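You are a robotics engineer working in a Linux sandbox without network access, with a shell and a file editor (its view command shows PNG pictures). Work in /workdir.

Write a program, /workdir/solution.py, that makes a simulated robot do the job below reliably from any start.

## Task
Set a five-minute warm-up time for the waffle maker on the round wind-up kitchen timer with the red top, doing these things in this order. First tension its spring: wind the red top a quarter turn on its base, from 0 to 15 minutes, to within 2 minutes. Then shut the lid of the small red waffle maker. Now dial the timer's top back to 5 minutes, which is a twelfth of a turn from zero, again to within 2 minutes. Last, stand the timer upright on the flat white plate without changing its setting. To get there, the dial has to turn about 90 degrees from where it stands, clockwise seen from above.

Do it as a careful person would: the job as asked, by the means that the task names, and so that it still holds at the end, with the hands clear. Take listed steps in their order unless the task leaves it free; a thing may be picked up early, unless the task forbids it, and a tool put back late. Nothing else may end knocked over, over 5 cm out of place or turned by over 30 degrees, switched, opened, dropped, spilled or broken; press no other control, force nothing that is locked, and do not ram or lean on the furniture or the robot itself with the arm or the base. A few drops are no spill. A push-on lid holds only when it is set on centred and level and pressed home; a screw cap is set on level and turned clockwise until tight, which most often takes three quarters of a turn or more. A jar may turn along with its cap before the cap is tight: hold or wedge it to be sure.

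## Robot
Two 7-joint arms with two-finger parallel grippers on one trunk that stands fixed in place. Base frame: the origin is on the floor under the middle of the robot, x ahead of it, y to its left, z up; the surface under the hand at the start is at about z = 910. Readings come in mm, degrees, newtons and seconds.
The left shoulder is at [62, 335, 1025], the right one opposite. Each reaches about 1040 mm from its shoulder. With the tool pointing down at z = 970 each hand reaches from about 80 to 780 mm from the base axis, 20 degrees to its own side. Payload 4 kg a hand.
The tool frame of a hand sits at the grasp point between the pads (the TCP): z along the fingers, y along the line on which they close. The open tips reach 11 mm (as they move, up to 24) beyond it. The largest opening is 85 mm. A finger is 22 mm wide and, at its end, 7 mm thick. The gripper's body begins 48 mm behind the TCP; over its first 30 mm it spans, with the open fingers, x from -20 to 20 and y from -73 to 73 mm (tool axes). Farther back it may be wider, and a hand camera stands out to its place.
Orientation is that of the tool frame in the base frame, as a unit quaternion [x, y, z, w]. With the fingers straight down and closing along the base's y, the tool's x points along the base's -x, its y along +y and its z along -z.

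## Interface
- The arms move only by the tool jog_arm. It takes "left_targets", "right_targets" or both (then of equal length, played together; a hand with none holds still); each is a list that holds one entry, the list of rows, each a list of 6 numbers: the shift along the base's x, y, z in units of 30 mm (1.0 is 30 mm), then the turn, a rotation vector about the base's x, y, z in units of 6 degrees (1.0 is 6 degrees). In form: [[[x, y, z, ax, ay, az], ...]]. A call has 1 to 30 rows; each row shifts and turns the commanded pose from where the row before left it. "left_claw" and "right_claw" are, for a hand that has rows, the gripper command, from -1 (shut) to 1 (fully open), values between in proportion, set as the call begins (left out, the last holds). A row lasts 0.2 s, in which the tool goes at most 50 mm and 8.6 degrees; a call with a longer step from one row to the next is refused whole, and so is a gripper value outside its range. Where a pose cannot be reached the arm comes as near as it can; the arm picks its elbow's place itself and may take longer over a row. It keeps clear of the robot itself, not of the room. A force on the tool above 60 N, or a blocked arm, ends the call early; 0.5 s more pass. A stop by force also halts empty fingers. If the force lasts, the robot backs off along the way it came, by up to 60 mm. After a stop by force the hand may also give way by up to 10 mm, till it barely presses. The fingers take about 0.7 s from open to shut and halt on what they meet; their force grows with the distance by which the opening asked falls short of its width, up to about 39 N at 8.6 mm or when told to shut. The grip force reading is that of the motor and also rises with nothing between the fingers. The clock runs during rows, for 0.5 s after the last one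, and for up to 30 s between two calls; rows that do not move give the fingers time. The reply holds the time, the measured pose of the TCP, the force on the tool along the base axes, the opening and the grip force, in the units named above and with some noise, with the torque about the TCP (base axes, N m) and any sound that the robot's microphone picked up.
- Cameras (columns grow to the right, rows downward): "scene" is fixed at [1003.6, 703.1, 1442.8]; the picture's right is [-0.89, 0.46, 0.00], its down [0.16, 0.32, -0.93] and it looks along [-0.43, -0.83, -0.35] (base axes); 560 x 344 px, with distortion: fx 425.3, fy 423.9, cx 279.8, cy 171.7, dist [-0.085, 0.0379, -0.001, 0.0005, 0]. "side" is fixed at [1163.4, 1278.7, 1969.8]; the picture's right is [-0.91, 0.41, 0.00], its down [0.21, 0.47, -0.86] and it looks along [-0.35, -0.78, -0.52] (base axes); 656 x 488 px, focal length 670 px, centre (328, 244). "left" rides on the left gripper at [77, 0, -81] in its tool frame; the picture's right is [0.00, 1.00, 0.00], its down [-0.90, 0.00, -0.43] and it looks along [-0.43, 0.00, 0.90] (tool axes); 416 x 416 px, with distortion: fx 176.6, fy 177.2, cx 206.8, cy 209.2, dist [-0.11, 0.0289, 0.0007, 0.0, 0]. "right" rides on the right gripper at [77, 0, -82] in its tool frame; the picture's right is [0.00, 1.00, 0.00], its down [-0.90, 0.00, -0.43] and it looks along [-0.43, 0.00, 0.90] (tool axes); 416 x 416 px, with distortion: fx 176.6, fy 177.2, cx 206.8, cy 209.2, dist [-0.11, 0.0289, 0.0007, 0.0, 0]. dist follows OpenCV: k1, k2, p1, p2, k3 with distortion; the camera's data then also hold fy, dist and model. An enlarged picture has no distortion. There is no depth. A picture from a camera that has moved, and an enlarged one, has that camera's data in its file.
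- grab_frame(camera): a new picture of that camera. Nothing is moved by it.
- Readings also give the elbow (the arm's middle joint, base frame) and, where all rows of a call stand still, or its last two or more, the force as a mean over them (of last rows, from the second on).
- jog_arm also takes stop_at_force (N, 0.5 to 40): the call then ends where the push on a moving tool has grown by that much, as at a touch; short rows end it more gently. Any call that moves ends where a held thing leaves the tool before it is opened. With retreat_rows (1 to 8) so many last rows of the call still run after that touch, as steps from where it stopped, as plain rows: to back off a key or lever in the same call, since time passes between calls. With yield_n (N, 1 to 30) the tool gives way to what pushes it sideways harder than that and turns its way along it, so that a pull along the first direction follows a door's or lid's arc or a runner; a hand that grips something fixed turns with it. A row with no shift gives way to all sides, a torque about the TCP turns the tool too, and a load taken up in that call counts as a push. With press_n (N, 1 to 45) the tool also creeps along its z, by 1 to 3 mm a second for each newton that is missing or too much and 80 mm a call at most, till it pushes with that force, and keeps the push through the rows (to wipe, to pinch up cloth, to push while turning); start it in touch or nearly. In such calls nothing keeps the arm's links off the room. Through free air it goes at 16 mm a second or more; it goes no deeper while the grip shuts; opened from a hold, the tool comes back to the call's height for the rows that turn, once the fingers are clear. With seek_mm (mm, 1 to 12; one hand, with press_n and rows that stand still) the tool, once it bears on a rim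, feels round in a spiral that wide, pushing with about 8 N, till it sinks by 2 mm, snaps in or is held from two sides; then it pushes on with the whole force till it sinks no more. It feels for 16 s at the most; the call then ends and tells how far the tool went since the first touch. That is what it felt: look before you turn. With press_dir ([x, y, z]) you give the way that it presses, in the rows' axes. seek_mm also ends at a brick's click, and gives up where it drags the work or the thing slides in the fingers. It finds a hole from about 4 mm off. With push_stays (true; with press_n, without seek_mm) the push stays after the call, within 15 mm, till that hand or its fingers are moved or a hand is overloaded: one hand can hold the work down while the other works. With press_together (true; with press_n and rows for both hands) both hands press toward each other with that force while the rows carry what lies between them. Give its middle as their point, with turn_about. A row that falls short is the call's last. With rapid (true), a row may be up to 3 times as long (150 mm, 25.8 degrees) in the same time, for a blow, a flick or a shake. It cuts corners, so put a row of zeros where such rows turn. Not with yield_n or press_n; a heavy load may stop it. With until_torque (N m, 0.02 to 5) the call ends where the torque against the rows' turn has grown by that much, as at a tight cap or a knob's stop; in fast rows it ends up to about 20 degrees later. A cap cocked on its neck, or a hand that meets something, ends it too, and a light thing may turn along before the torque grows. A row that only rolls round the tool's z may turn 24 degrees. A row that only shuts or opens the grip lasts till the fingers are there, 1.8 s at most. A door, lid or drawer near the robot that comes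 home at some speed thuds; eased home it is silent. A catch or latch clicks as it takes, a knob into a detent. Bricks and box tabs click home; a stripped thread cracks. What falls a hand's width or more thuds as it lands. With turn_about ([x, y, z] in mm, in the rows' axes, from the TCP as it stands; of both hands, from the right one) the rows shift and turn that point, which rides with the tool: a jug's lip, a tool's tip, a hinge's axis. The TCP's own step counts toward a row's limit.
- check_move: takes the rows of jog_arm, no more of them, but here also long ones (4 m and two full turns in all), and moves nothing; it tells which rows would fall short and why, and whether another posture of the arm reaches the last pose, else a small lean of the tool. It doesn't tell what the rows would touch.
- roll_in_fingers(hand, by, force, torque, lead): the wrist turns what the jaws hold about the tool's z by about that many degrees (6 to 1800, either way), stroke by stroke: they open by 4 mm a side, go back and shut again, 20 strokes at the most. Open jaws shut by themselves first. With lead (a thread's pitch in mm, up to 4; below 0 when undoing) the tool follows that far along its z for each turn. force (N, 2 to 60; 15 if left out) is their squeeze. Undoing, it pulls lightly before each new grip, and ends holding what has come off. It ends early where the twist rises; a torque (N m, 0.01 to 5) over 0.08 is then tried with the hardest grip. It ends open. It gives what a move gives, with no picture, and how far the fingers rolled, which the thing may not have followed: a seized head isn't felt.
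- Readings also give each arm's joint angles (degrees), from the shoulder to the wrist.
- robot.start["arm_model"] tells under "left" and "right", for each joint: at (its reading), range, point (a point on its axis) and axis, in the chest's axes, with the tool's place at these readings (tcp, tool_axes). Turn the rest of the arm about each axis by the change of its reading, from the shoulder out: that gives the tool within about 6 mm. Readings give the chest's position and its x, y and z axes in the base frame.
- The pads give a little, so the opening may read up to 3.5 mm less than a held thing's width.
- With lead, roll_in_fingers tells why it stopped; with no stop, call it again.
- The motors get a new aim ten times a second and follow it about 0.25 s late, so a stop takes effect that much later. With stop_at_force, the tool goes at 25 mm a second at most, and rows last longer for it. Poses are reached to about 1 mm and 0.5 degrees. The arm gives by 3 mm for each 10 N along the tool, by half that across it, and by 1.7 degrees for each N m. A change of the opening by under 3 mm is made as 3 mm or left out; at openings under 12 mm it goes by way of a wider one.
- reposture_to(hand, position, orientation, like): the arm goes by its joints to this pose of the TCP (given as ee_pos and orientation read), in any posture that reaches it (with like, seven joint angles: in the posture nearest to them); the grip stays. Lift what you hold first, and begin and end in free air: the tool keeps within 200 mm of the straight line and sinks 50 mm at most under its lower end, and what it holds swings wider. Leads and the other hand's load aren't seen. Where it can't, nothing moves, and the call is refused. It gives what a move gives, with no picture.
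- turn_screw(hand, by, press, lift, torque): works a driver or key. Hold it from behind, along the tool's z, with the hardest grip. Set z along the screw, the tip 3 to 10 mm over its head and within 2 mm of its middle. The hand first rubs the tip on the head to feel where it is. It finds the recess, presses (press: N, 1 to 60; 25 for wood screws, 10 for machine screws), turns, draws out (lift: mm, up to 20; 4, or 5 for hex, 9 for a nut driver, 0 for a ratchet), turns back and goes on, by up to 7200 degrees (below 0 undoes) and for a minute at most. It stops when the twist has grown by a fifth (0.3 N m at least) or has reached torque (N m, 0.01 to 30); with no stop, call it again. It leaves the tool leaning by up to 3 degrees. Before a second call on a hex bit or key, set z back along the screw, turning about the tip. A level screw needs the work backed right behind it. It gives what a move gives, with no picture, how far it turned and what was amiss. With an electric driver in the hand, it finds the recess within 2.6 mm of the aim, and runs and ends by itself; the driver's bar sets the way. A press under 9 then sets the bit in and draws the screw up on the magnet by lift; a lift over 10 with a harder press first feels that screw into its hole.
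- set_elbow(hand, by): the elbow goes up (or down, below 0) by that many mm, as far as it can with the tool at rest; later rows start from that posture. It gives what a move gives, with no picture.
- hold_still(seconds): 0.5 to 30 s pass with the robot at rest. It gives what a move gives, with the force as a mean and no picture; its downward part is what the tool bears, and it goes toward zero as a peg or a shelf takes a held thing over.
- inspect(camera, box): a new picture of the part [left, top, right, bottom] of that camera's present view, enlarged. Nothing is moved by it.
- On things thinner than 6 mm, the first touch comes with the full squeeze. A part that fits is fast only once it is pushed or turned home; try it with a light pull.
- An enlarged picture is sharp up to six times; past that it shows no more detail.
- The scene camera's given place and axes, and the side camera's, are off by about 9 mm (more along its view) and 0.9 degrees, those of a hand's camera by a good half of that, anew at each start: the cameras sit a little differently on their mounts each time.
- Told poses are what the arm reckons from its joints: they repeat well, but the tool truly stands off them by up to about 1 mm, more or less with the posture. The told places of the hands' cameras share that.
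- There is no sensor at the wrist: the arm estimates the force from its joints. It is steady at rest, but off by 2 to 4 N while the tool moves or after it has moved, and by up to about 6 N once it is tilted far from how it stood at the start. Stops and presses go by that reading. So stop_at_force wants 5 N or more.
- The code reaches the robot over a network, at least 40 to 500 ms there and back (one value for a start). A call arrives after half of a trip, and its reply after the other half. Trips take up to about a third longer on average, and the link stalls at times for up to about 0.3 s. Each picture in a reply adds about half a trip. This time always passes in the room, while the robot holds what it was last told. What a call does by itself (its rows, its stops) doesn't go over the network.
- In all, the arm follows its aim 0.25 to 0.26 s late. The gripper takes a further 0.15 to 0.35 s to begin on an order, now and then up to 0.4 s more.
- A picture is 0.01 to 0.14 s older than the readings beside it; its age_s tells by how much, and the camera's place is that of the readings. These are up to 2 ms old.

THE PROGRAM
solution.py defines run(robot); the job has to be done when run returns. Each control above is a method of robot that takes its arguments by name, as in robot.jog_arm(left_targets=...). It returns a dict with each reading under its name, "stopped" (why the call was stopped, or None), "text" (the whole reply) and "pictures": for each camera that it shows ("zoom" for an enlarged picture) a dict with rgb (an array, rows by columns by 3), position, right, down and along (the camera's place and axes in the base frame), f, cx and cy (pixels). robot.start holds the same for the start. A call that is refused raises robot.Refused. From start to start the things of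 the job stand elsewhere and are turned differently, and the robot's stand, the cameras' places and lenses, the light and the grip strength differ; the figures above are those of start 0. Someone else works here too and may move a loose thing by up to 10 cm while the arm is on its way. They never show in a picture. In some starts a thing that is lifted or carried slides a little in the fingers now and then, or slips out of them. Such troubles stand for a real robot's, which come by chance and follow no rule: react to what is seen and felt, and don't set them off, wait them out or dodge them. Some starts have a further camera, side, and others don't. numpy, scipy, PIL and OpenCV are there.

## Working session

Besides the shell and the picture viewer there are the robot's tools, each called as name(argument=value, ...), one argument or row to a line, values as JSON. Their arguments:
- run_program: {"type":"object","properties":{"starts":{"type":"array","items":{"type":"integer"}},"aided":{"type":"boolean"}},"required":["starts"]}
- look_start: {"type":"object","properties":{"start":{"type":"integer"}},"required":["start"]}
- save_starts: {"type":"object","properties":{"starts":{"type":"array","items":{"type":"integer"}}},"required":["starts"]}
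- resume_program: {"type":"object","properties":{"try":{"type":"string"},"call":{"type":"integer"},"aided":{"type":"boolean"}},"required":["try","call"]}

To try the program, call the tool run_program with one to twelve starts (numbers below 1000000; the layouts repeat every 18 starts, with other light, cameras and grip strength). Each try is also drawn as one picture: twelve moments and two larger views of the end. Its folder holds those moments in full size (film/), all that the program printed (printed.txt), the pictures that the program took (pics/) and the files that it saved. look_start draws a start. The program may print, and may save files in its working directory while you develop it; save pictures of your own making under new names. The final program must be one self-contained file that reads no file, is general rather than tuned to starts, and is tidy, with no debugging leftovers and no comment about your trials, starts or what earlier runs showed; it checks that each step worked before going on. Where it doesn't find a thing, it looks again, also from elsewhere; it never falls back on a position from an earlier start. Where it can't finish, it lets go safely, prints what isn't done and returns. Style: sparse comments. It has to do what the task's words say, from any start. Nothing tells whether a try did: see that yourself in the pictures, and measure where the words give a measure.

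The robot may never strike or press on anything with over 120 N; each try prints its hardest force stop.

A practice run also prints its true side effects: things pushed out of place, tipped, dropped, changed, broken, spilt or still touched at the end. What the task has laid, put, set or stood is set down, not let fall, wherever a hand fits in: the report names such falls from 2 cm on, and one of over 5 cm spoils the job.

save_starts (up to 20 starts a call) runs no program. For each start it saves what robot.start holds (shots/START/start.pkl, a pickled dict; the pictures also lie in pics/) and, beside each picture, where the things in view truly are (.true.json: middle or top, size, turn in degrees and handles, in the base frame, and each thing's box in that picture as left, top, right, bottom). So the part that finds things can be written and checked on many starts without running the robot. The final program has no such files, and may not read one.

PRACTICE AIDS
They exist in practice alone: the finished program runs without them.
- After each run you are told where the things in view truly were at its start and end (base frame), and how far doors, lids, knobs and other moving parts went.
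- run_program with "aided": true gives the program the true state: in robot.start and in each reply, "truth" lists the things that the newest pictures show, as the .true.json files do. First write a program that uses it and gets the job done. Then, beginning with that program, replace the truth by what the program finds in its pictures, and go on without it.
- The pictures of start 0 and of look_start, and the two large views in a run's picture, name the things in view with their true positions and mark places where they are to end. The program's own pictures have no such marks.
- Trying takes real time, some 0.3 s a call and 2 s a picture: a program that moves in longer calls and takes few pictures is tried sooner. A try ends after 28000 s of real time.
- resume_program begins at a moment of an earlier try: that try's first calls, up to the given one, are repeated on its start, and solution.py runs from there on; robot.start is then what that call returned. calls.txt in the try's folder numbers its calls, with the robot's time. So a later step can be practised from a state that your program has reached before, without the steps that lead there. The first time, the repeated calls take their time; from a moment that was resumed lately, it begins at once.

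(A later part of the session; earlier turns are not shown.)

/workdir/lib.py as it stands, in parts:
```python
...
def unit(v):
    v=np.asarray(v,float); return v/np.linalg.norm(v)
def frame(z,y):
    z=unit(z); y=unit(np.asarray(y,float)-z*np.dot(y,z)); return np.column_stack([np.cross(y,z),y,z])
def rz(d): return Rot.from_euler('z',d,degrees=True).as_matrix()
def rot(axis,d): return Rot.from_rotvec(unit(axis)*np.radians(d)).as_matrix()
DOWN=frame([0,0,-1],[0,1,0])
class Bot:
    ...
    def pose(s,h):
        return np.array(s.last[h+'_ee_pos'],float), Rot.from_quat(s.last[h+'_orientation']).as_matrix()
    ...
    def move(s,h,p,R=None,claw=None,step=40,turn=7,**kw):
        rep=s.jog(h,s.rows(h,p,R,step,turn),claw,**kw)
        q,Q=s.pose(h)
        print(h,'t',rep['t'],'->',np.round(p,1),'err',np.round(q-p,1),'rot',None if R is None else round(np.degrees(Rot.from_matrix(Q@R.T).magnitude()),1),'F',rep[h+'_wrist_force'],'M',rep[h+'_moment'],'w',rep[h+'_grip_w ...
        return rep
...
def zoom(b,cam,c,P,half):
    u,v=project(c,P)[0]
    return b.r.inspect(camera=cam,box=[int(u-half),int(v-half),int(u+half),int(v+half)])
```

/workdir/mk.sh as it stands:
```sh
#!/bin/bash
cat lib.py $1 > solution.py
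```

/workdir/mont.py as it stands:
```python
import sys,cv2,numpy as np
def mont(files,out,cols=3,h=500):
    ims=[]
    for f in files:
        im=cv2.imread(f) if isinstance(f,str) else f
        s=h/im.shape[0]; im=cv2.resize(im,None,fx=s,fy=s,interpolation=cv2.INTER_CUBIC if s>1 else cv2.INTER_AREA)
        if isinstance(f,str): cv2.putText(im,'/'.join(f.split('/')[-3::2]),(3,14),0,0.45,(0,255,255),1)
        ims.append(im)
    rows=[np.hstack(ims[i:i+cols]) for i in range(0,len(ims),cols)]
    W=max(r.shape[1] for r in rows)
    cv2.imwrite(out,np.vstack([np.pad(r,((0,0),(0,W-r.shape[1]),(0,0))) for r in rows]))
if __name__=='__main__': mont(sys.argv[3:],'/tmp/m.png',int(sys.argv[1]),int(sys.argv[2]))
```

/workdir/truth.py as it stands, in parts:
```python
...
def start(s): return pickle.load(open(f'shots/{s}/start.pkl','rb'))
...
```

run_program(
  starts=[0],
  aided=true,
)

```text
start 0: the program ran to its end; ended at 59 s after 25 calls; force stops 0; side effects: none; picture: runs/003_start0/film.png
truly, at the start (base frame, mm): dial middle [344.0, -145.0, 958.0], turned to 0.0 degrees (shut 0.0, open 355.0); waffle maker lid middle [951.0, -85.0, 1036.0], turned to 114.0 degrees (shut 0.0, open 114.0); kitchen timer middle [344.0, -145.0, 927.0], turned 117.0 degrees; side plate middle [347.0, 2.0, 920.0], turned -89.0 degrees; cereal bowl middle [565.0, 227.0, 962.0], turned -90.0 degrees; sweetener bottle cap middle [518.0, -165.0, 917.0], turned -90.0 degrees; blender button middle [575.0, -382.0, 969.0], slid to -0.0 (shut 0.0, open 3.0); teaspoon measure middle [595.0, -13.0, 935.0], turned 166.0 degrees; half teaspoon measure middle [620.0, 7.0, 933.0], turned 160.0 degrees; tablespoon measure middle [631.0, 35.0, 938.0], turned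 173.0 degrees; cinnamon shaker flap middle [720.0, -35.0, 1073.0], turned to 88.0 degrees (shut 0.0, open 110.0); amber sweetener bottle middle [649.0, -57.0, 976.0], turned -90.0 degrees; cinnamon shaker cap middle [720.0, -36.0, 1047.0], turned -124.0 degrees; stick blender middle [575.0, -491.0, 940.0], turned -90.0 degrees; mixing beaker middle [735.0, 99.0, 1023.0], turned 84.0 degrees
truly, at the end (base frame, mm): dial middle [345.0, -145.0, 958.0], turned to 97.5 degrees (shut 0.0, open 355.0); waffle maker lid middle [951.0, -85.0, 1036.0], turned to 114.0 degrees (shut 0.0, open 114.0); kitchen timer middle [345.0, -145.0, 927.0], turned 98.0 degrees; side plate middle [347.0, 2.0, 920.0], turned -89.0 degrees; sweetener bottle cap middle [518.0, -165.0, 917.0], turned -90.0 degrees; teaspoon measure middle [595.0, -13.0, 935.0], turned 166.0 degrees; amber sweetener bottle middle [649.0, -57.0, 976.0], turned -90.0 degrees; cutlery drawer middle [446.0, 15.0, 758.0], slid to 0.0 (shut 0.0, open 360.0); half teaspoon measure middle [620.0, 7.0, 933.0], turned 160.0 degrees; blender button middle [575.0, -382.0, 969.0], slid to -0.0 (shut 0.0, open 3.0); cereal bowl middle [565.0, 227.0, 962.0], turned -90.0 degrees; tablespoon measure middle [631.0, 35.0, 938.0], turned 173.0 degrees; stick blender middle [575.0, -491.0, 940.0], turned -90.0 degrees; berry cup middle [703.0, -205.0, 938.0], turned -90.0 degrees; cinnamon shaker flap middle [720.0, -35.0, 1073.0], turned to 88.0 degrees (shut 0.0, open 110.0); cinnamon shaker middle [720.0, -36.0, 990.0], turned -124.0 degrees
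truly, parts that move: dial turns from 0 (shut) to 355 (open) degrees: 0 at the start, 0 to 101.1 on the way, 97.5 at the end; waffle maker lid turns from 0 (shut) to 114 (open) degrees: 114 at the start, 114 to 114 on the way, 114 at the end; blender button slides from 0 (shut) to 3 (open) mm: -0 at the start, -0 to -0 on the way, -0 at the end; cinnamon shaker flap turns from 0 (shut) to 110 (open) degrees: 88 at the start, 88 to 88 on the way, 88 at the end; cutlery drawer slides from 0 (shut) to 360 (open) mm: 0 at the start, 0 to 0 on the way, 0 at the end; left gadget drawer slides from 0 (shut) to 360 (open) mm: 0 at the start, 0 to 0 on the way, 0 at the end
.8] M [0.21, -0.18, -0.02] w 85.2 q [151.7, -41.4, 84.0, 113.4, 42.6, 76.5, 157.9] elb [306.1, -449.9, 1344.1] []
   truth [('dial', {'centre': [344.0, -145.0, 958.0], 'now': 0.0}), ('kitchen timer', {'centre': [344.0, -145.0, 927.0], 'yaw': 117.0, 'tilt': 0})]
   9.1 None [344.7, -145.6, 966.2] F [-0.3, -0.8, -0.6] M [0.29, -0.15, -0.09] w 62.0 38.2 j7 157.9 ["right joints allow a turn about the tool's z of: [360.0, -50.0]"]
   truth [('dial', {'centre': [345.0, -145.0, 958.0], 'now': 0.0}), ('kitchen timer', {'centre': [345.0, -146.0, 927.0], 'yaw': 117.0, 'tilt': 0})]
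   12.2 None [344.6, -145.5, 966.2] F [-0.9, -0.2, -0.8] M [0.3, -0.2, 0.08] w 62.0 38.7 j7 136.2 ["right joints allow a turn about the tool's z of: [340.0, -80.0]"]
   truth [('dial', {'centre': [345.0, -145.0, 958.0], 'now': 11.9}), ('kitchen timer', {'centre': [345.0, -145.0, 927.0], 'yaw': 99.0, 'tilt': 0})]
   16.0 None [344.7, -145.2, 966.2] F [-1.4, -1.5, 7.9] M [0.18, -0.06, 0.0] w 62.0 38.9 j7 114.3 ["right joints allow a turn about the tool's z of: [310.0, -110.0]"]
   truth [('dial', {'centre': [345.0, -145.0, 958.0], 'now': 41.5}), ('kitchen timer', {'centre': [345.0, -145.0, 927.0], 'yaw': 99.0, 'tilt': 0})]
   20.1 None [344.8, -144.9, 966.3] F [-2.0, -2.7, 13.8] M [0.3, -0.27, 0.03] w 62.0 38.5 j7 91.5 ["right joints allow a turn about the tool's z of: [280.0, -140.0]"]
   truth [('dial', {'centre': [345.0, -145.0, 958.0], 'now': 71.6}), ('kitchen timer', {'centre': [345.0, -145.0, 927.0], 'yaw': 99.0, 'tilt': 0})]
   24.1 None [345.1, -144.6, 966.1] F [-3.2, -3.1, 23.5] M [0.18, -0.02, -0.08] w 62.0 38.8 j7 67.4 ["right joints allow a turn about the tool's z of: [250.0, -170.0]"]
   truth [('dial', {'centre': [345.0, -145.0, 958.0], 'now': 101.1}), ('kitchen timer', {'centre': [345.0, -145.0, 927.0], 'yaw': 99.0, 'tilt': 0})]
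   26.9 None [345.1, -144.7, 966.2] F [0.6, -0.2, -0.1] M [0.21, -0.11, -0.08] w 85.2 0.0 j7 67.3 ["right joints allow a turn about the tool's z of: [250.0, -170.0]"]
   truth [('dial', {'centre': [345.0, -145.0, 958.0], 'now': 100.7}), ('kitchen timer', {'centre': [345.0, -145.0, 927.0], 'yaw': 98.0, 'tilt': 0})]
right t 28.2 -> [ 344. -145. 1040.] err [-0.1 -0.9 -9.3] rot None F [-0.6, -0.3, -1.7] M [0.3, -0.15, -0.14] w 85.2 q [148.5, -12.1, 107.1, 105.1, 12.2, 71.8, 74.8] elb [137.0, -361.0, 1437.9] []
   truth [('dial', {'centre': [345.0, -145.0, 958.0], 'now': 97.5}), ('kitchen timer', {'centre': [345.0, -145.0, 927.0], 'yaw': 98.0, 'tilt': 0})]
```

```bash
cd /workdir; head -4 runs/003_start0/printed.txt; ls runs/003_start0/pics/*.png | tr '\n' ' '; python3 mont.py 3 400 $(ls runs/003_start0/pics/*.png | grep -v 000_ | grep -v scene)
```

```text
left t 2.7 -> [ 380  330 1250] err [-0.1  0.7 -0.4] rot 0.2 F [1.6, -1.8, 0.1] M [0.12, 0.15, 0.03] w 85.2 q [-38.5, 6.4, -45.4, 63.9, 4.9, 111.4, 175.0] elb [89.1, 361.9, 1443.0] []
right t 5.1 -> [ 344. -145. 1040.] err [-0.8  0.8 -0.1] rot 0.3 F [0.9, -0.9, -1.6] M [0.37, -0.01, 0.06] w 85.2 q [148.5, -37.3, 77.0, 103.7, 36.2, 86.8, 163.2] elb [278.9, -452.0, 1363.1] []
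right t 6.5 -> [ 344. -145.  966.] err [ 0.6 -0.9 -0.5] rot 0.3 F [-0.3, -0.6, -0.8] M [0.21, -0.18, -0.02] w 85.2 q [151.7, -41.4, 84.0, 113.4, 42.6, 76.5, 157.9] elb [306.1, -449.9, 1344.1] []
   truth [('dial', {'centre': [344.0, -145.0, 958.0], 'now': 0.0}), ('kitchen timer', {'centre': [344.0, -145.0, 927.0], 'yaw': 117.0, 'tilt': 0})]
runs/003_start0/pics/000_left.png runs/003_start0/pics/000_right.png runs/003_start0/pics/000_scene.png runs/003_start0/pics/000_side.png runs/003_start0/pics/005_scene.png runs/003_start0/pics/006_zoom.png runs/003_start0/pics/008_scene.png runs/003_start0/pics/009_zoom.png runs/003_start0/pics/010_right.png runs/003_start0/pics/012_scene.png runs/003_start0/pics/014_scene.png runs/003_start0/pics/015_zoom.png runs/003_start0/pics/017_scene.png runs/003_start0/pics/018_zoom.png runs/003_start0/pics/020_scene.png runs/003_start0/pics/021_zoom.png runs/003_start0/pics/023_scene.png runs/003_start0/pics/027_scene.png 
```

View /tmp/m.png

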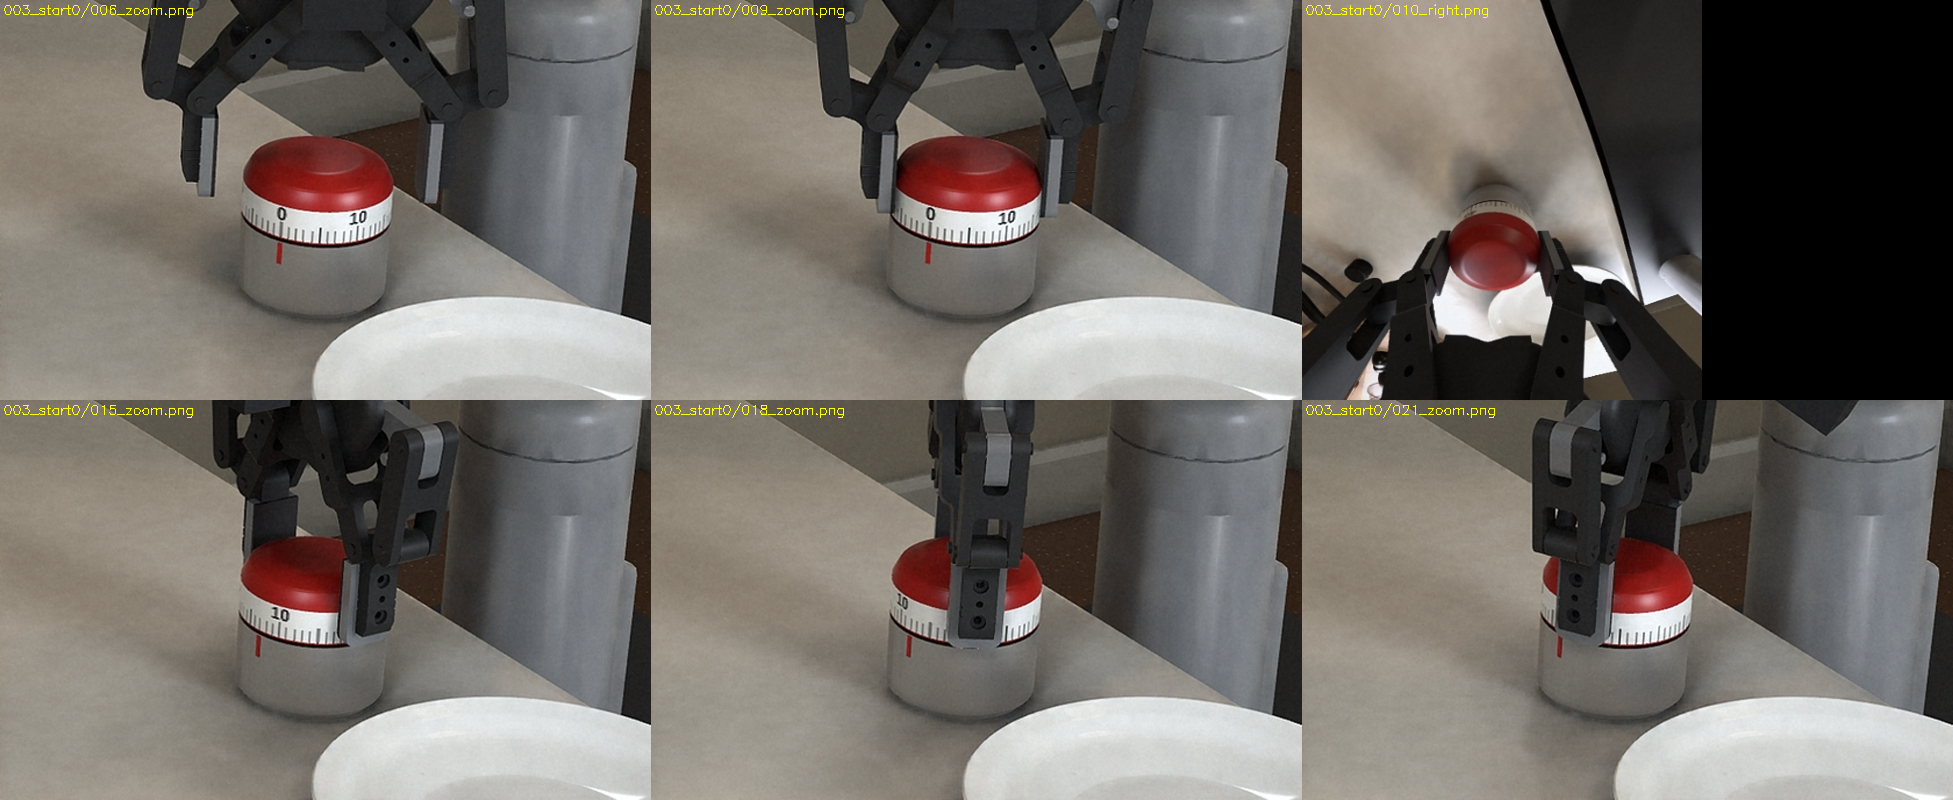

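```bash
cd /workdir; cat > e3.py <<'E'

def tr(b,names=('waffle maker lid',)):
    r=b.r.grab_frame(camera='side')
    T={t['name']:t for t in r['truth']}
    print('   truth',[(n,{k:v for k,v in T[n].items() if k in('centre','now','yaw','tilt','handles')}) for n in names if n in T],[l for l in r['text'].split('\n') if 'sound' in l or 'hear' in l])
    return r['pictures']['side']
def tool(az,dn,roll=0):
    z=np.array([np.cos(np.radians(az))*np.cos(np.radians(dn)),np.sin(np.radians(az))*np.cos(np.radians(dn)),-np.sin(np.radians(dn))])
    y=np.array([np.sin(np.radians(az)),-np.cos(np.radians(az)),0])
    return rot(z,roll)@frame(z,y)
def run(robot):
    b=Bot(robot); h='right'
    T={t['name']:t for t in robot.start['truth']}
    L=T['waffle maker lid']; pv=np.array(L['pivot']); a=unit(L['axis']); k=np.array([0,0,1.]); e=np.cross(k,a)
    def at(th,r,n,s=0):
        t=np.radians(th); return pv+r*(e*np.cos(t)+k*np.sin(t))+n*(-e*np.sin(t)+k*np.cos(t))+s*a
    b.move('left',[300,400,1250],rz(30)@DOWN)
    b.move(h,[450,-250,1280],rz(-100)@DOWN)
    b.move(h,[500,-250,1280],rz(-170)@DOWN)
    def look(p,R):
        b.move(h,p,R); c=robot.grab_frame(camera=h)['pictures'][h]; zoom(b,h,c,at(114,70,0)+e*30,75)
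    look([720,-150,1230],tool(15,20))
    look([800,-230,1220],tool(35,20))
    look([800,20,1200],tool(10,20))
    look([880,-110,1200],tool(20,20))
    R=tool(20,20)
    b.move(h,at(114,143,45)+[0,0,70],R,claw=-1)
    b.move(h,at(114,143,40),R,step=20)
    c=tr(b); zoom(b,'side',c,at(114,100,0),70)
    for th in (104,94,84,74,64,54):
        r=b.move(h,at(th,143,26),R,step=6); print([l for l in r['text'].split('\n') if not l.startswith(('left_','right_','chest','t:'))])
        c=tr(b)
    zoom(b,'side',c,at(60,100,0),70)
E
./mk.sh e3.py
```

```text
(no output)
```

run_program(
  starts=[0],
  aided=true,
)

```text
start 0: the program ran to its end; ended at 37 s after 32 calls; force stops 0; side effects: none; picture: runs/004_start0/film.png
truly, at the start (base frame, mm): dial middle [344.0, -145.0, 958.0], turned to 0.0 degrees (shut 0.0, open 355.0); waffle maker lid middle [951.0, -85.0, 1036.0], turned to 114.0 degrees (shut 0.0, open 114.0); kitchen timer middle [344.0, -145.0, 927.0], turned 117.0 degrees; side plate middle [347.0, 2.0, 920.0], turned -89.0 degrees; cereal bowl middle [565.0, 227.0, 962.0], turned -90.0 degrees; sweetener bottle cap middle [518.0, -165.0, 917.0], turned -90.0 degrees; blender button middle [575.0, -382.0, 969.0], slid to -0.0 (shut 0.0, open 3.0); teaspoon measure middle [595.0, -13.0, 935.0], turned 166.0 degrees; half teaspoon measure middle [620.0, 7.0, 933.0], turned 160.0 degrees; tablespoon measure middle [631.0, 35.0, 938.0], turned 173.0 degrees; cinnamon shaker flap middle [720.0, -35.0, 1073.0], turned to 88.0 degrees (shut 0.0, open 110.0); amber sweetener bottle middle [649.0, -57.0, 976.0], turned -90.0 degrees; cinnamon shaker cap middle [720.0, -36.0, 1047.0], turned -124.0 degrees; stick blender middle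 [575.0, -491.0, 940.0], turned -90.0 degrees; mixing beaker middle [735.0, 99.0, 1023.0], turned 84.0 degrees
truly, at the end (base frame, mm): dial middle [344.0, -145.0, 958.0], turned to 0.0 degrees (shut 0.0, open 355.0); waffle maker lid middle [901.0, 4.0, 1002.0], turned to -0.0 degrees (shut 0.0, open 114.0); kitchen timer middle [344.0, -145.0, 927.0], turned 117.0 degrees; side plate middle [347.0, 2.0, 920.0], turned -89.0 degrees; waffle maker middle [902.0, 4.0, 964.0], turned -147.0 degrees; waffle maker dial middle [861.0, 67.0, 957.0], turned to 0.0 degrees (shut 0.0, open 90.0); small chopping board middle [884.0, 6.0, 932.0], turned -63.0 degrees; cinnamon shaker flap middle [720.0, -35.0, 1073.0], turned to 88.0 degrees (shut 0.0, open 110.0); cinnamon shaker cap middle [720.0, -36.0, 1047.0], turned -124.0 degrees; cream cheese slice middle [749.0, 97.0, 989.0]; lid middle [1088.0, 35.0, 995.0], turned -109.0 degrees; egg middle [894.0, 154.0, 948.0], turned -108.0 degrees; mixing beaker middle [735.0, 99.0, 1023.0], turned 84.0 degrees; cinnamon shaker middle [720.0, -36.0, 990.0], turned -124.0 degrees; big chopping board middle [796.0, 67.0, 919.0], turned -90.0 degrees; egg middle [947.0, 166.0, 948.0], turned -46.0 degrees
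truly, parts that move: dial turns from 0 (shut) to 355 (open) degrees: 0 at the start, 0 to 0 on the way, 0 at the end; waffle maker lid turns from 0 (shut) to 114 (open) degrees: 114 at the start, -0 to 114 on the way, -0 at the end; blender button slides from 0 (shut) to 3 (open) mm: -0 at the start, -0 to -0 on the way, -0 at the end; cinnamon shaker flap turns from 0 (shut) to 110 (open) degrees: 88 at the start, 88 to 88 on the way, 88 at the end; salt mill button slides from 0 (shut) to 3 (open) mm: -0 at the start, -0 to -0 on the way, -0 at the end; pepper mill button slides from 0 (shut) to 3 (open) mm: -0 at the start, -0 to -0 on the way, -0 at the end; waffle maker dial turns from 0 (shut) to 90 (open) degrees: 0 at the start, 0 to 0 on the way, 0 at the end; mint box lid turns from 0 (shut) to 100 (open) degrees: -0 at the start, -0 to -0 on the way, -0 at the end
 [1.8, 55.4, -18.9, 46.6, -7.8, 10.1, 24.5] elb [405.2, -325.0, 1266.0] []
   truth [('waffle maker lid', {'centre': [953.0, -89.0, 1034.0], 'handles': [[968.0, -118.0, 1107.0]], 'now': 114.0})] []
right t 27.7 -> [ 959.  -101.4 1117.5] err [ 1.  -3.9  8.2] rot 0.7 F [3.7, -2.6, 7.6] M [0.49, -0.86, -0.21] w 0.0 q [6.6, 52.3, -12.8, 48.7, -8.9, 9.9, 19.6] elb [390.9, -296.8, 1282.9] []
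["right joints allow a turn about the tool's z of: [240.0, -210.0]"]
   truth [('waffle maker lid', {'centre': [946.0, -75.0, 1044.0], 'handles': [[952.0, -88.0, 1122.0]], 'now': 102.1})] []
right t 29.5 -> [ 948.2  -80.  1125.8] err [-2.5  3.5  6.7] rot 0.3 F [-0.1, -0.5, 12.7] M [0.63, -0.54, -0.32] w 0.0 q [10.6, 50.5, -8.6, 50.1, -9.2, 10.1, 16.7] elb [380.1, -276.0, 1292.9] []
["right joints allow a turn about the tool's z of: [230.0, -210.0]"]
   truth [('waffle maker lid', {'centre': [939.0, -62.0, 1049.0], 'handles': [[938.0, -59.0, 1129.0]], 'now': 89.2})] []
right t 31.1 -> [ 936.9  -57.7 1129.9] err [ -0.9   3.7 -17.1] rot 1.2 F [-0.7, 3.0, 2.0] M [0.44, -0.78, -0.33] w 0.0 q [13.7, 50.6, -5.7, 52.3, -9.6, 8.7, 14.6] elb [377.0, -258.0, 1292.9] []
["right joints allow a turn about the tool's z of: [230.0, -220.0]"]
   truth [('waffle maker lid', {'centre': [945.0, -61.0, 1036.0], 'handles': [[925.0, -30.0, 1107.0]], 'now': 29.4})] []
right t 32.9 -> [ 925.5  -35.1 1129.6] err [-0.8  0.2 -2.3] rot 0.4 F [-3.5, 0.1, 0.9] M [0.64, -0.59, -0.16] w 0.0 q [18.3, 48.8, 0.0, 54.1, -10.4, 7.1, 11.0] elb [361.9, -236.1, 1301.9] []
["right joints allow a turn about the tool's z of: [230.0, -230.0]"]
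   truth [('waffle maker lid', {'centre': [932.0, -42.0, 1051.0], 'handles': [[914.0, -14.0, 1123.0]], 'now': 67.4})] []
right t 34.7 -> [ 914.3  -12.9 1124.9] err [ 0.7 -0.3 -5.5] rot 0.6 F [-1.7, 1.6, -3.3] M [0.59, -0.69, -0.31] w 0.0 q [21.6, 48.7, 2.9, 55.3, -10.7, 6.4, 9.2] elb [356.0, -219.0, 1302.0] []
["right joints allow a turn about the tool's z of: [230.0, -230.0]"]
   truth [('waffle maker lid', {'centre': [926.0, -33.0, 1048.0], 'handles': [[901.0, 5.0, 1114.0]], 'now': 57.6})] []
right t 36.5 -> [ 903.6    8.2 1116. ] err [ 0.9 -0.8 -1.3] rot 0.4 F [0.3, 1.1, -4.2] M [0.31, -0.81, -0.22] w 0.0 q [25.7, 48.5, 7.5, 56.6, -11.9, 5.5, 6.1] elb [346.9, -198.1, 1302.9] []
["right joints allow a turn about the tool's z of: [230.0, -240.0]", 'heard: thud']
   truth [('waffle maker lid', {'centre': [901.0, 4.0, 1002.0], 'handles': [[858.0, 71.0, 1000.0]], 'now': -0.0})] []
```

```bash
cd /workdir; head -10 runs/004_start0/printed.txt; python3 mont.py 4 480 $(ls runs/004_start0/pics/*.png | grep -v 000_ | grep -v side)
```

```text
left t 3.0 -> [ 300  400 1250] err [ 0.7  0.4 -0.1] rot 0.3 F [1.4, -1.7, 1.0] M [0.18, 0.12, -0.01] w 85.2 q [2.8, -6.5, 15.8, 74.6, 2.0, 111.5, 163.5] elb [14.1, 337.9, 1443.0] []
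right t 7.5 -> [ 450 -250 1280] err [-17.9   6.4  -8.9] rot 13.3 F [1.6, -0.9, -2.0] M [0.3, 0.09, -0.08] w 85.2 q [12.0, 14.1, -0.8, 47.9, -0.2, 117.5, 80.3] elb [161.1, -314.1, 1432.8] []
right t 8.8 -> [ 500 -250 1280] err [-57.2   5.4  -9.2] rot 69.5 F [-0.6, 0.2, -0.8] M [0.05, -0.28, -0.16] w 85.2 q [13.1, 15.4, 1.3, 46.2, -0.3, 117.7, 67.4] elb [170.0, -310.0, 1431.0] []
right t 12.3 -> [ 720 -150 1230] err [ 0.5  0.3 -0.2] rot 0.4 F [0.5, 2.2, -5.2] M [0.24, -0.79, -0.31] w 85.2 q [20.1, 13.0, 5.9, 95.4, -25.1, 2.0, 23.8] elb [151.0, -302.0, 1435.0] []
right t 14.9 -> [ 800 -230 1220] err [ 0.  -0.1 -0.1] rot 0.3 F [1.3, -0.3, -4.9] M [0.45, -0.58, 0.08] w 85.2 q [-35.8, 38.0, -54.1, 73.2, -23.0, 23.1, 58.0] elb [262.1, -486.1, 1359.0] []
right t 18.5 -> [ 800   20 1200] err [-0.3 -0.6 -0.3] rot 0.3 F [-0.1, 1.8, -5.0] M [0.19, -0.94, -0.17] w 85.2 q [56.6, 38.6, 46.0, 69.7, -11.3, 12.6, -16.6] elb [213.1, -112.1, 1351.0] []
right t 21.1 -> [ 880 -110 1200] err [0.1 1.9 0.1] rot 0.3 F [1.2, 1.2, -4.5] M [0.5, -0.65, -0.1] w 85.2 q [7.5, 37.2, -10.4, 63.4, -8.7, 10.2, 15.9] elb [312.0, -301.9, 1361.0] []
right t 24.0 -> [ 976.8 -136.6 1167.3] err [-0.4 -1.7  0.3] rot 0.3 F [-0.3, 2.7, -3.7] M [0.23, -0.8, -0.42] w 0.0 q [3.6, 53.8, -15.2, 37.9, -7.8, 20.6, 21.3] elb [398.1, -315.0, 1275.0] []
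right t 25.4 -> [ 974.7 -132.5 1099.4] err [ 1.5 -3.4 11.1] rot 0.7 F [3.7, -0.4, 2.9] M [0.3, -0.71, 0.01] w 0.0 q [1.8, 55.4, -18.9, 46.6, -7.8, 10.1, 24.5] elb [405.2, -325.0, 1266.0] []
   truth [('waffle maker lid', {'centre': [953.0, -89.0, 1034.0], 'handles': [[968.0, -118.0, 1107.0]], 'now': 114.0})] []
```

View /tmp/m.png

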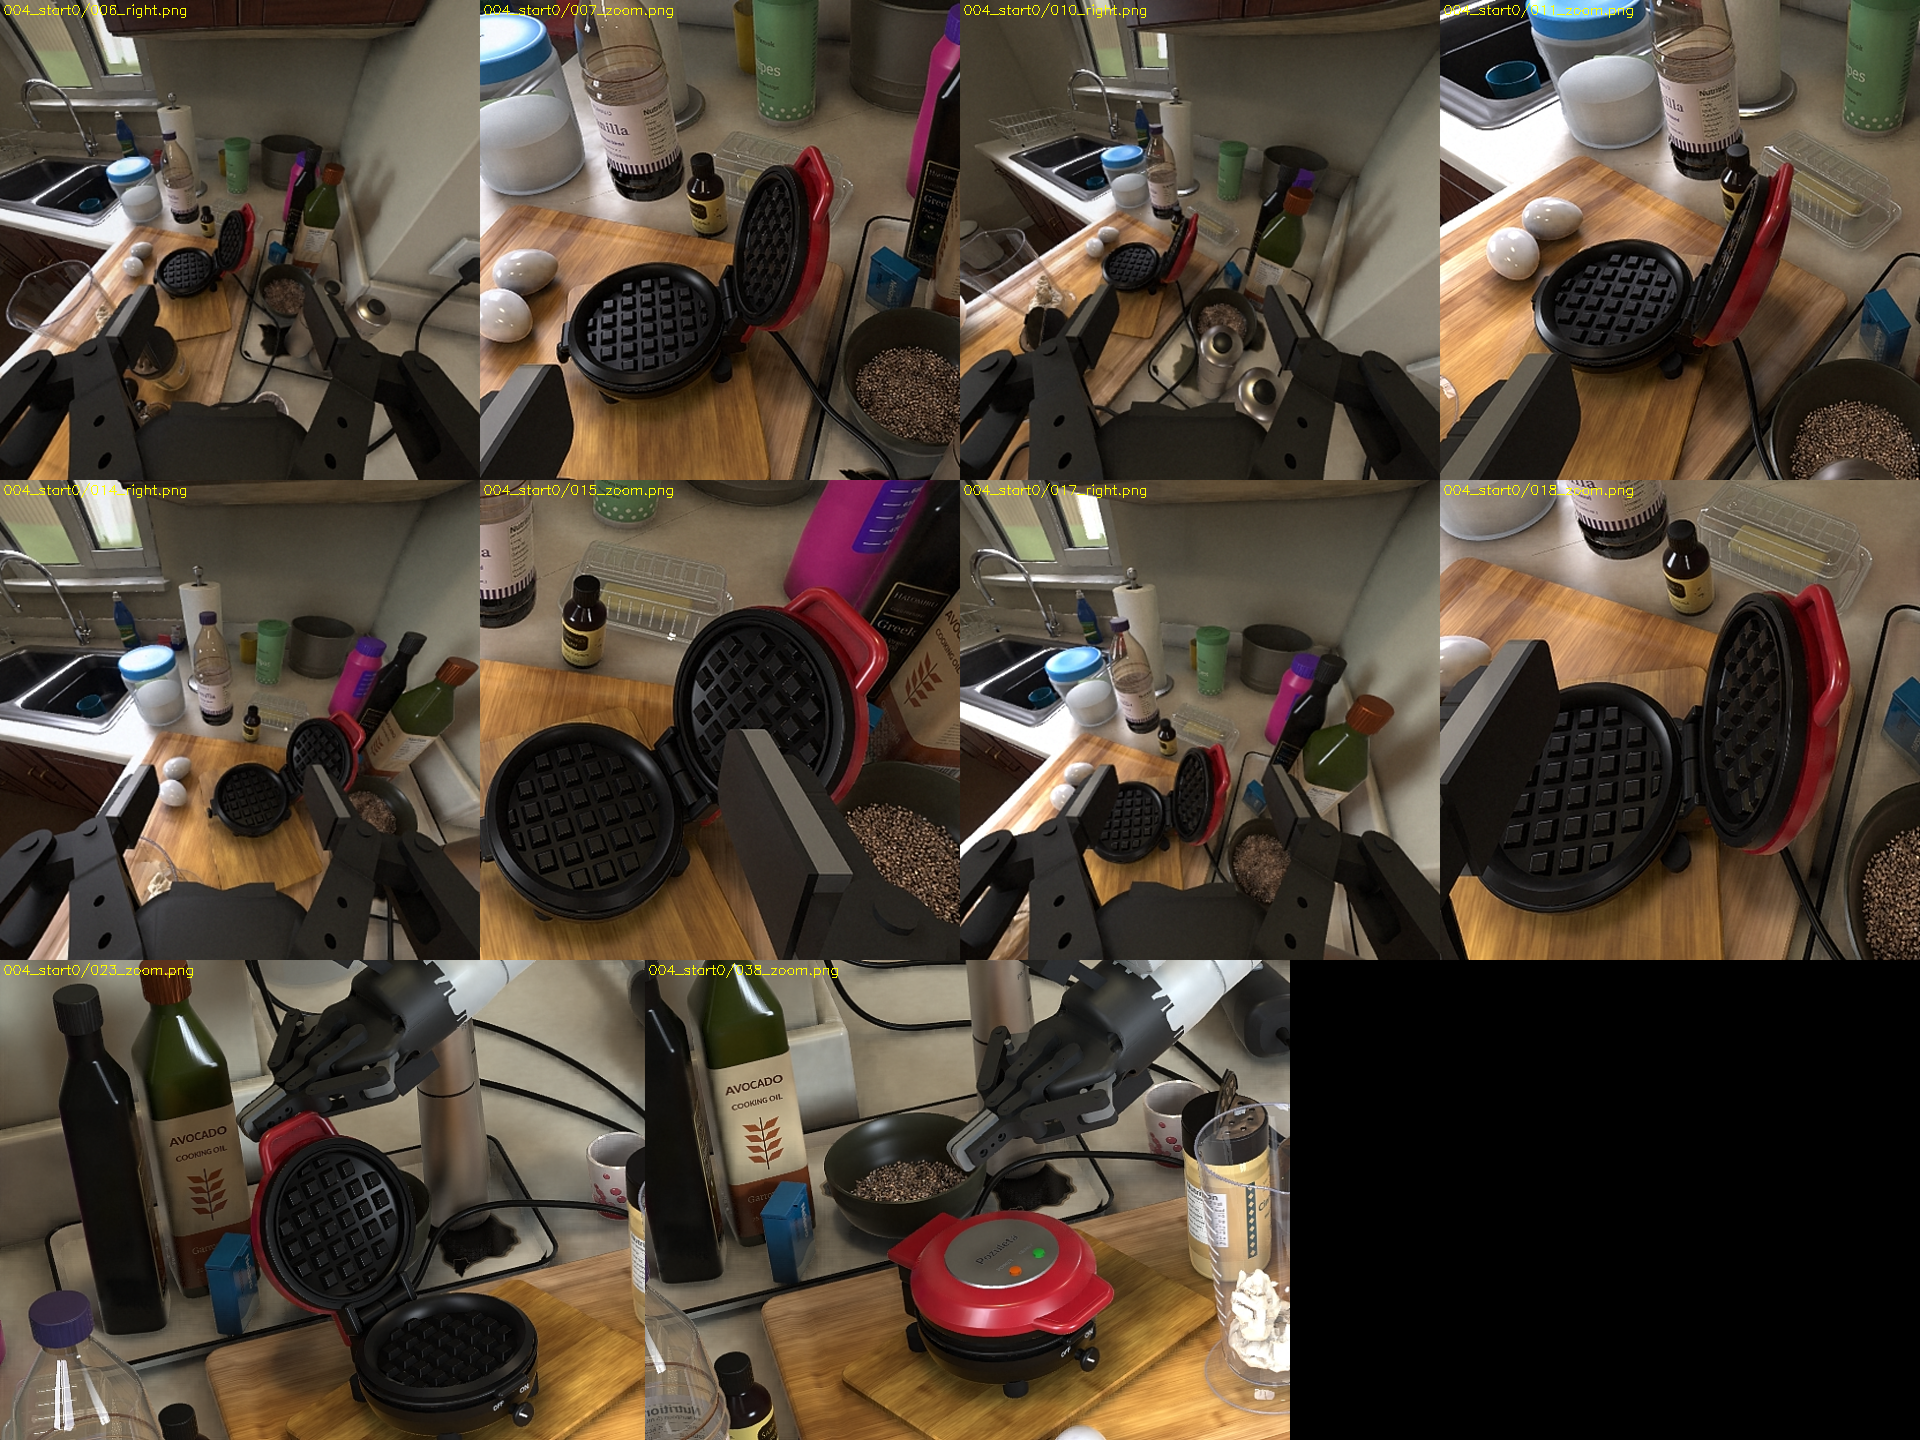

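```bash
cd /workdir; cat > e4.py <<'E'

def tool(az,dn,roll=0):
    z=np.array([np.cos(np.radians(az))*np.cos(np.radians(dn)),np.sin(np.radians(az))*np.cos(np.radians(dn)),-np.sin(np.radians(dn))])
    y=np.array([np.sin(np.radians(az)),-np.cos(np.radians(az)),0])
    return rot(z,roll)@frame(z,y)
def run(robot):
    b=Bot(robot); h='right'; log=[]
    T={t['name']:t for t in robot.start['truth']}
    tm=np.array(T['kitchen timer']['centre']); tm[2]=0
    def shot(cam,P,half,tag,full=True):
        r=robot.grab_frame(camera=cam); c=r['pictures'][cam]
        z=zoom(b,cam,c,P,half)
        log.append(dict(tag=tag,cam=cam,full=c,zoom=z['pictures']['zoom'],pose=b.pose(h),keys={k:v for k,v in z.items() if k not in('pictures','truth')},truth=r['truth']))
    b.move('left',[250,430,1200],rz(30)@DOWN)
    b.move(h,tm+[0,0,1130],tool(150,90)); shot(h,tm+[0,0,950],45,'timer')
    for phi in (150,60,-30,-90):
        u=np.array([np.cos(np.radians(phi)),np.sin(np.radians(phi)),0])
        b.move(h,tm+[0,0,1005]+u*30,tool(phi,90)); shot(h,tm+[0,0,945],55,'timer')
    b.move(h,tm+[-60,0,1060],tool(0,55)); shot(h,tm+[0,0,945],50,'timer')
    b.move(h,tm+[40,0,1100],tool(0,90)); shot(h,tm+[0,0,945],50,'timer')
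    c=robot.start['pictures']['side']; az=np.degrees(np.arctan2(c['position'][1],c['position'][0]-400))
    for phi in (az,az-90):
        b.move(h,[400,-100,1100],tool(phi,90),claw=0); shot('side',[400,-100,1230],85,'hand'); shot('scene',[400,-100,1180],85,'hand')
    L=T['waffle maker lid']; pv=np.array(L['pivot']); W=pv+[0,0,40]
    b.move(h,[500,-150,1250],tool(10,40),claw=1); shot(h,W,45,'waffle')
    for p,R in (([700,-200,1200],tool(35,30)),([760,50,1220],tool(-10,35)),([830,-200,1200],tool(45,35)),([850,-90,1170],tool(20,30))):
        b.move(h,p,R); shot(h,W,75,'waffle')
    pickle.dump(log,open('log.pkl','wb'))
E
./mk.sh e4.py
```

```text
(no output)
```

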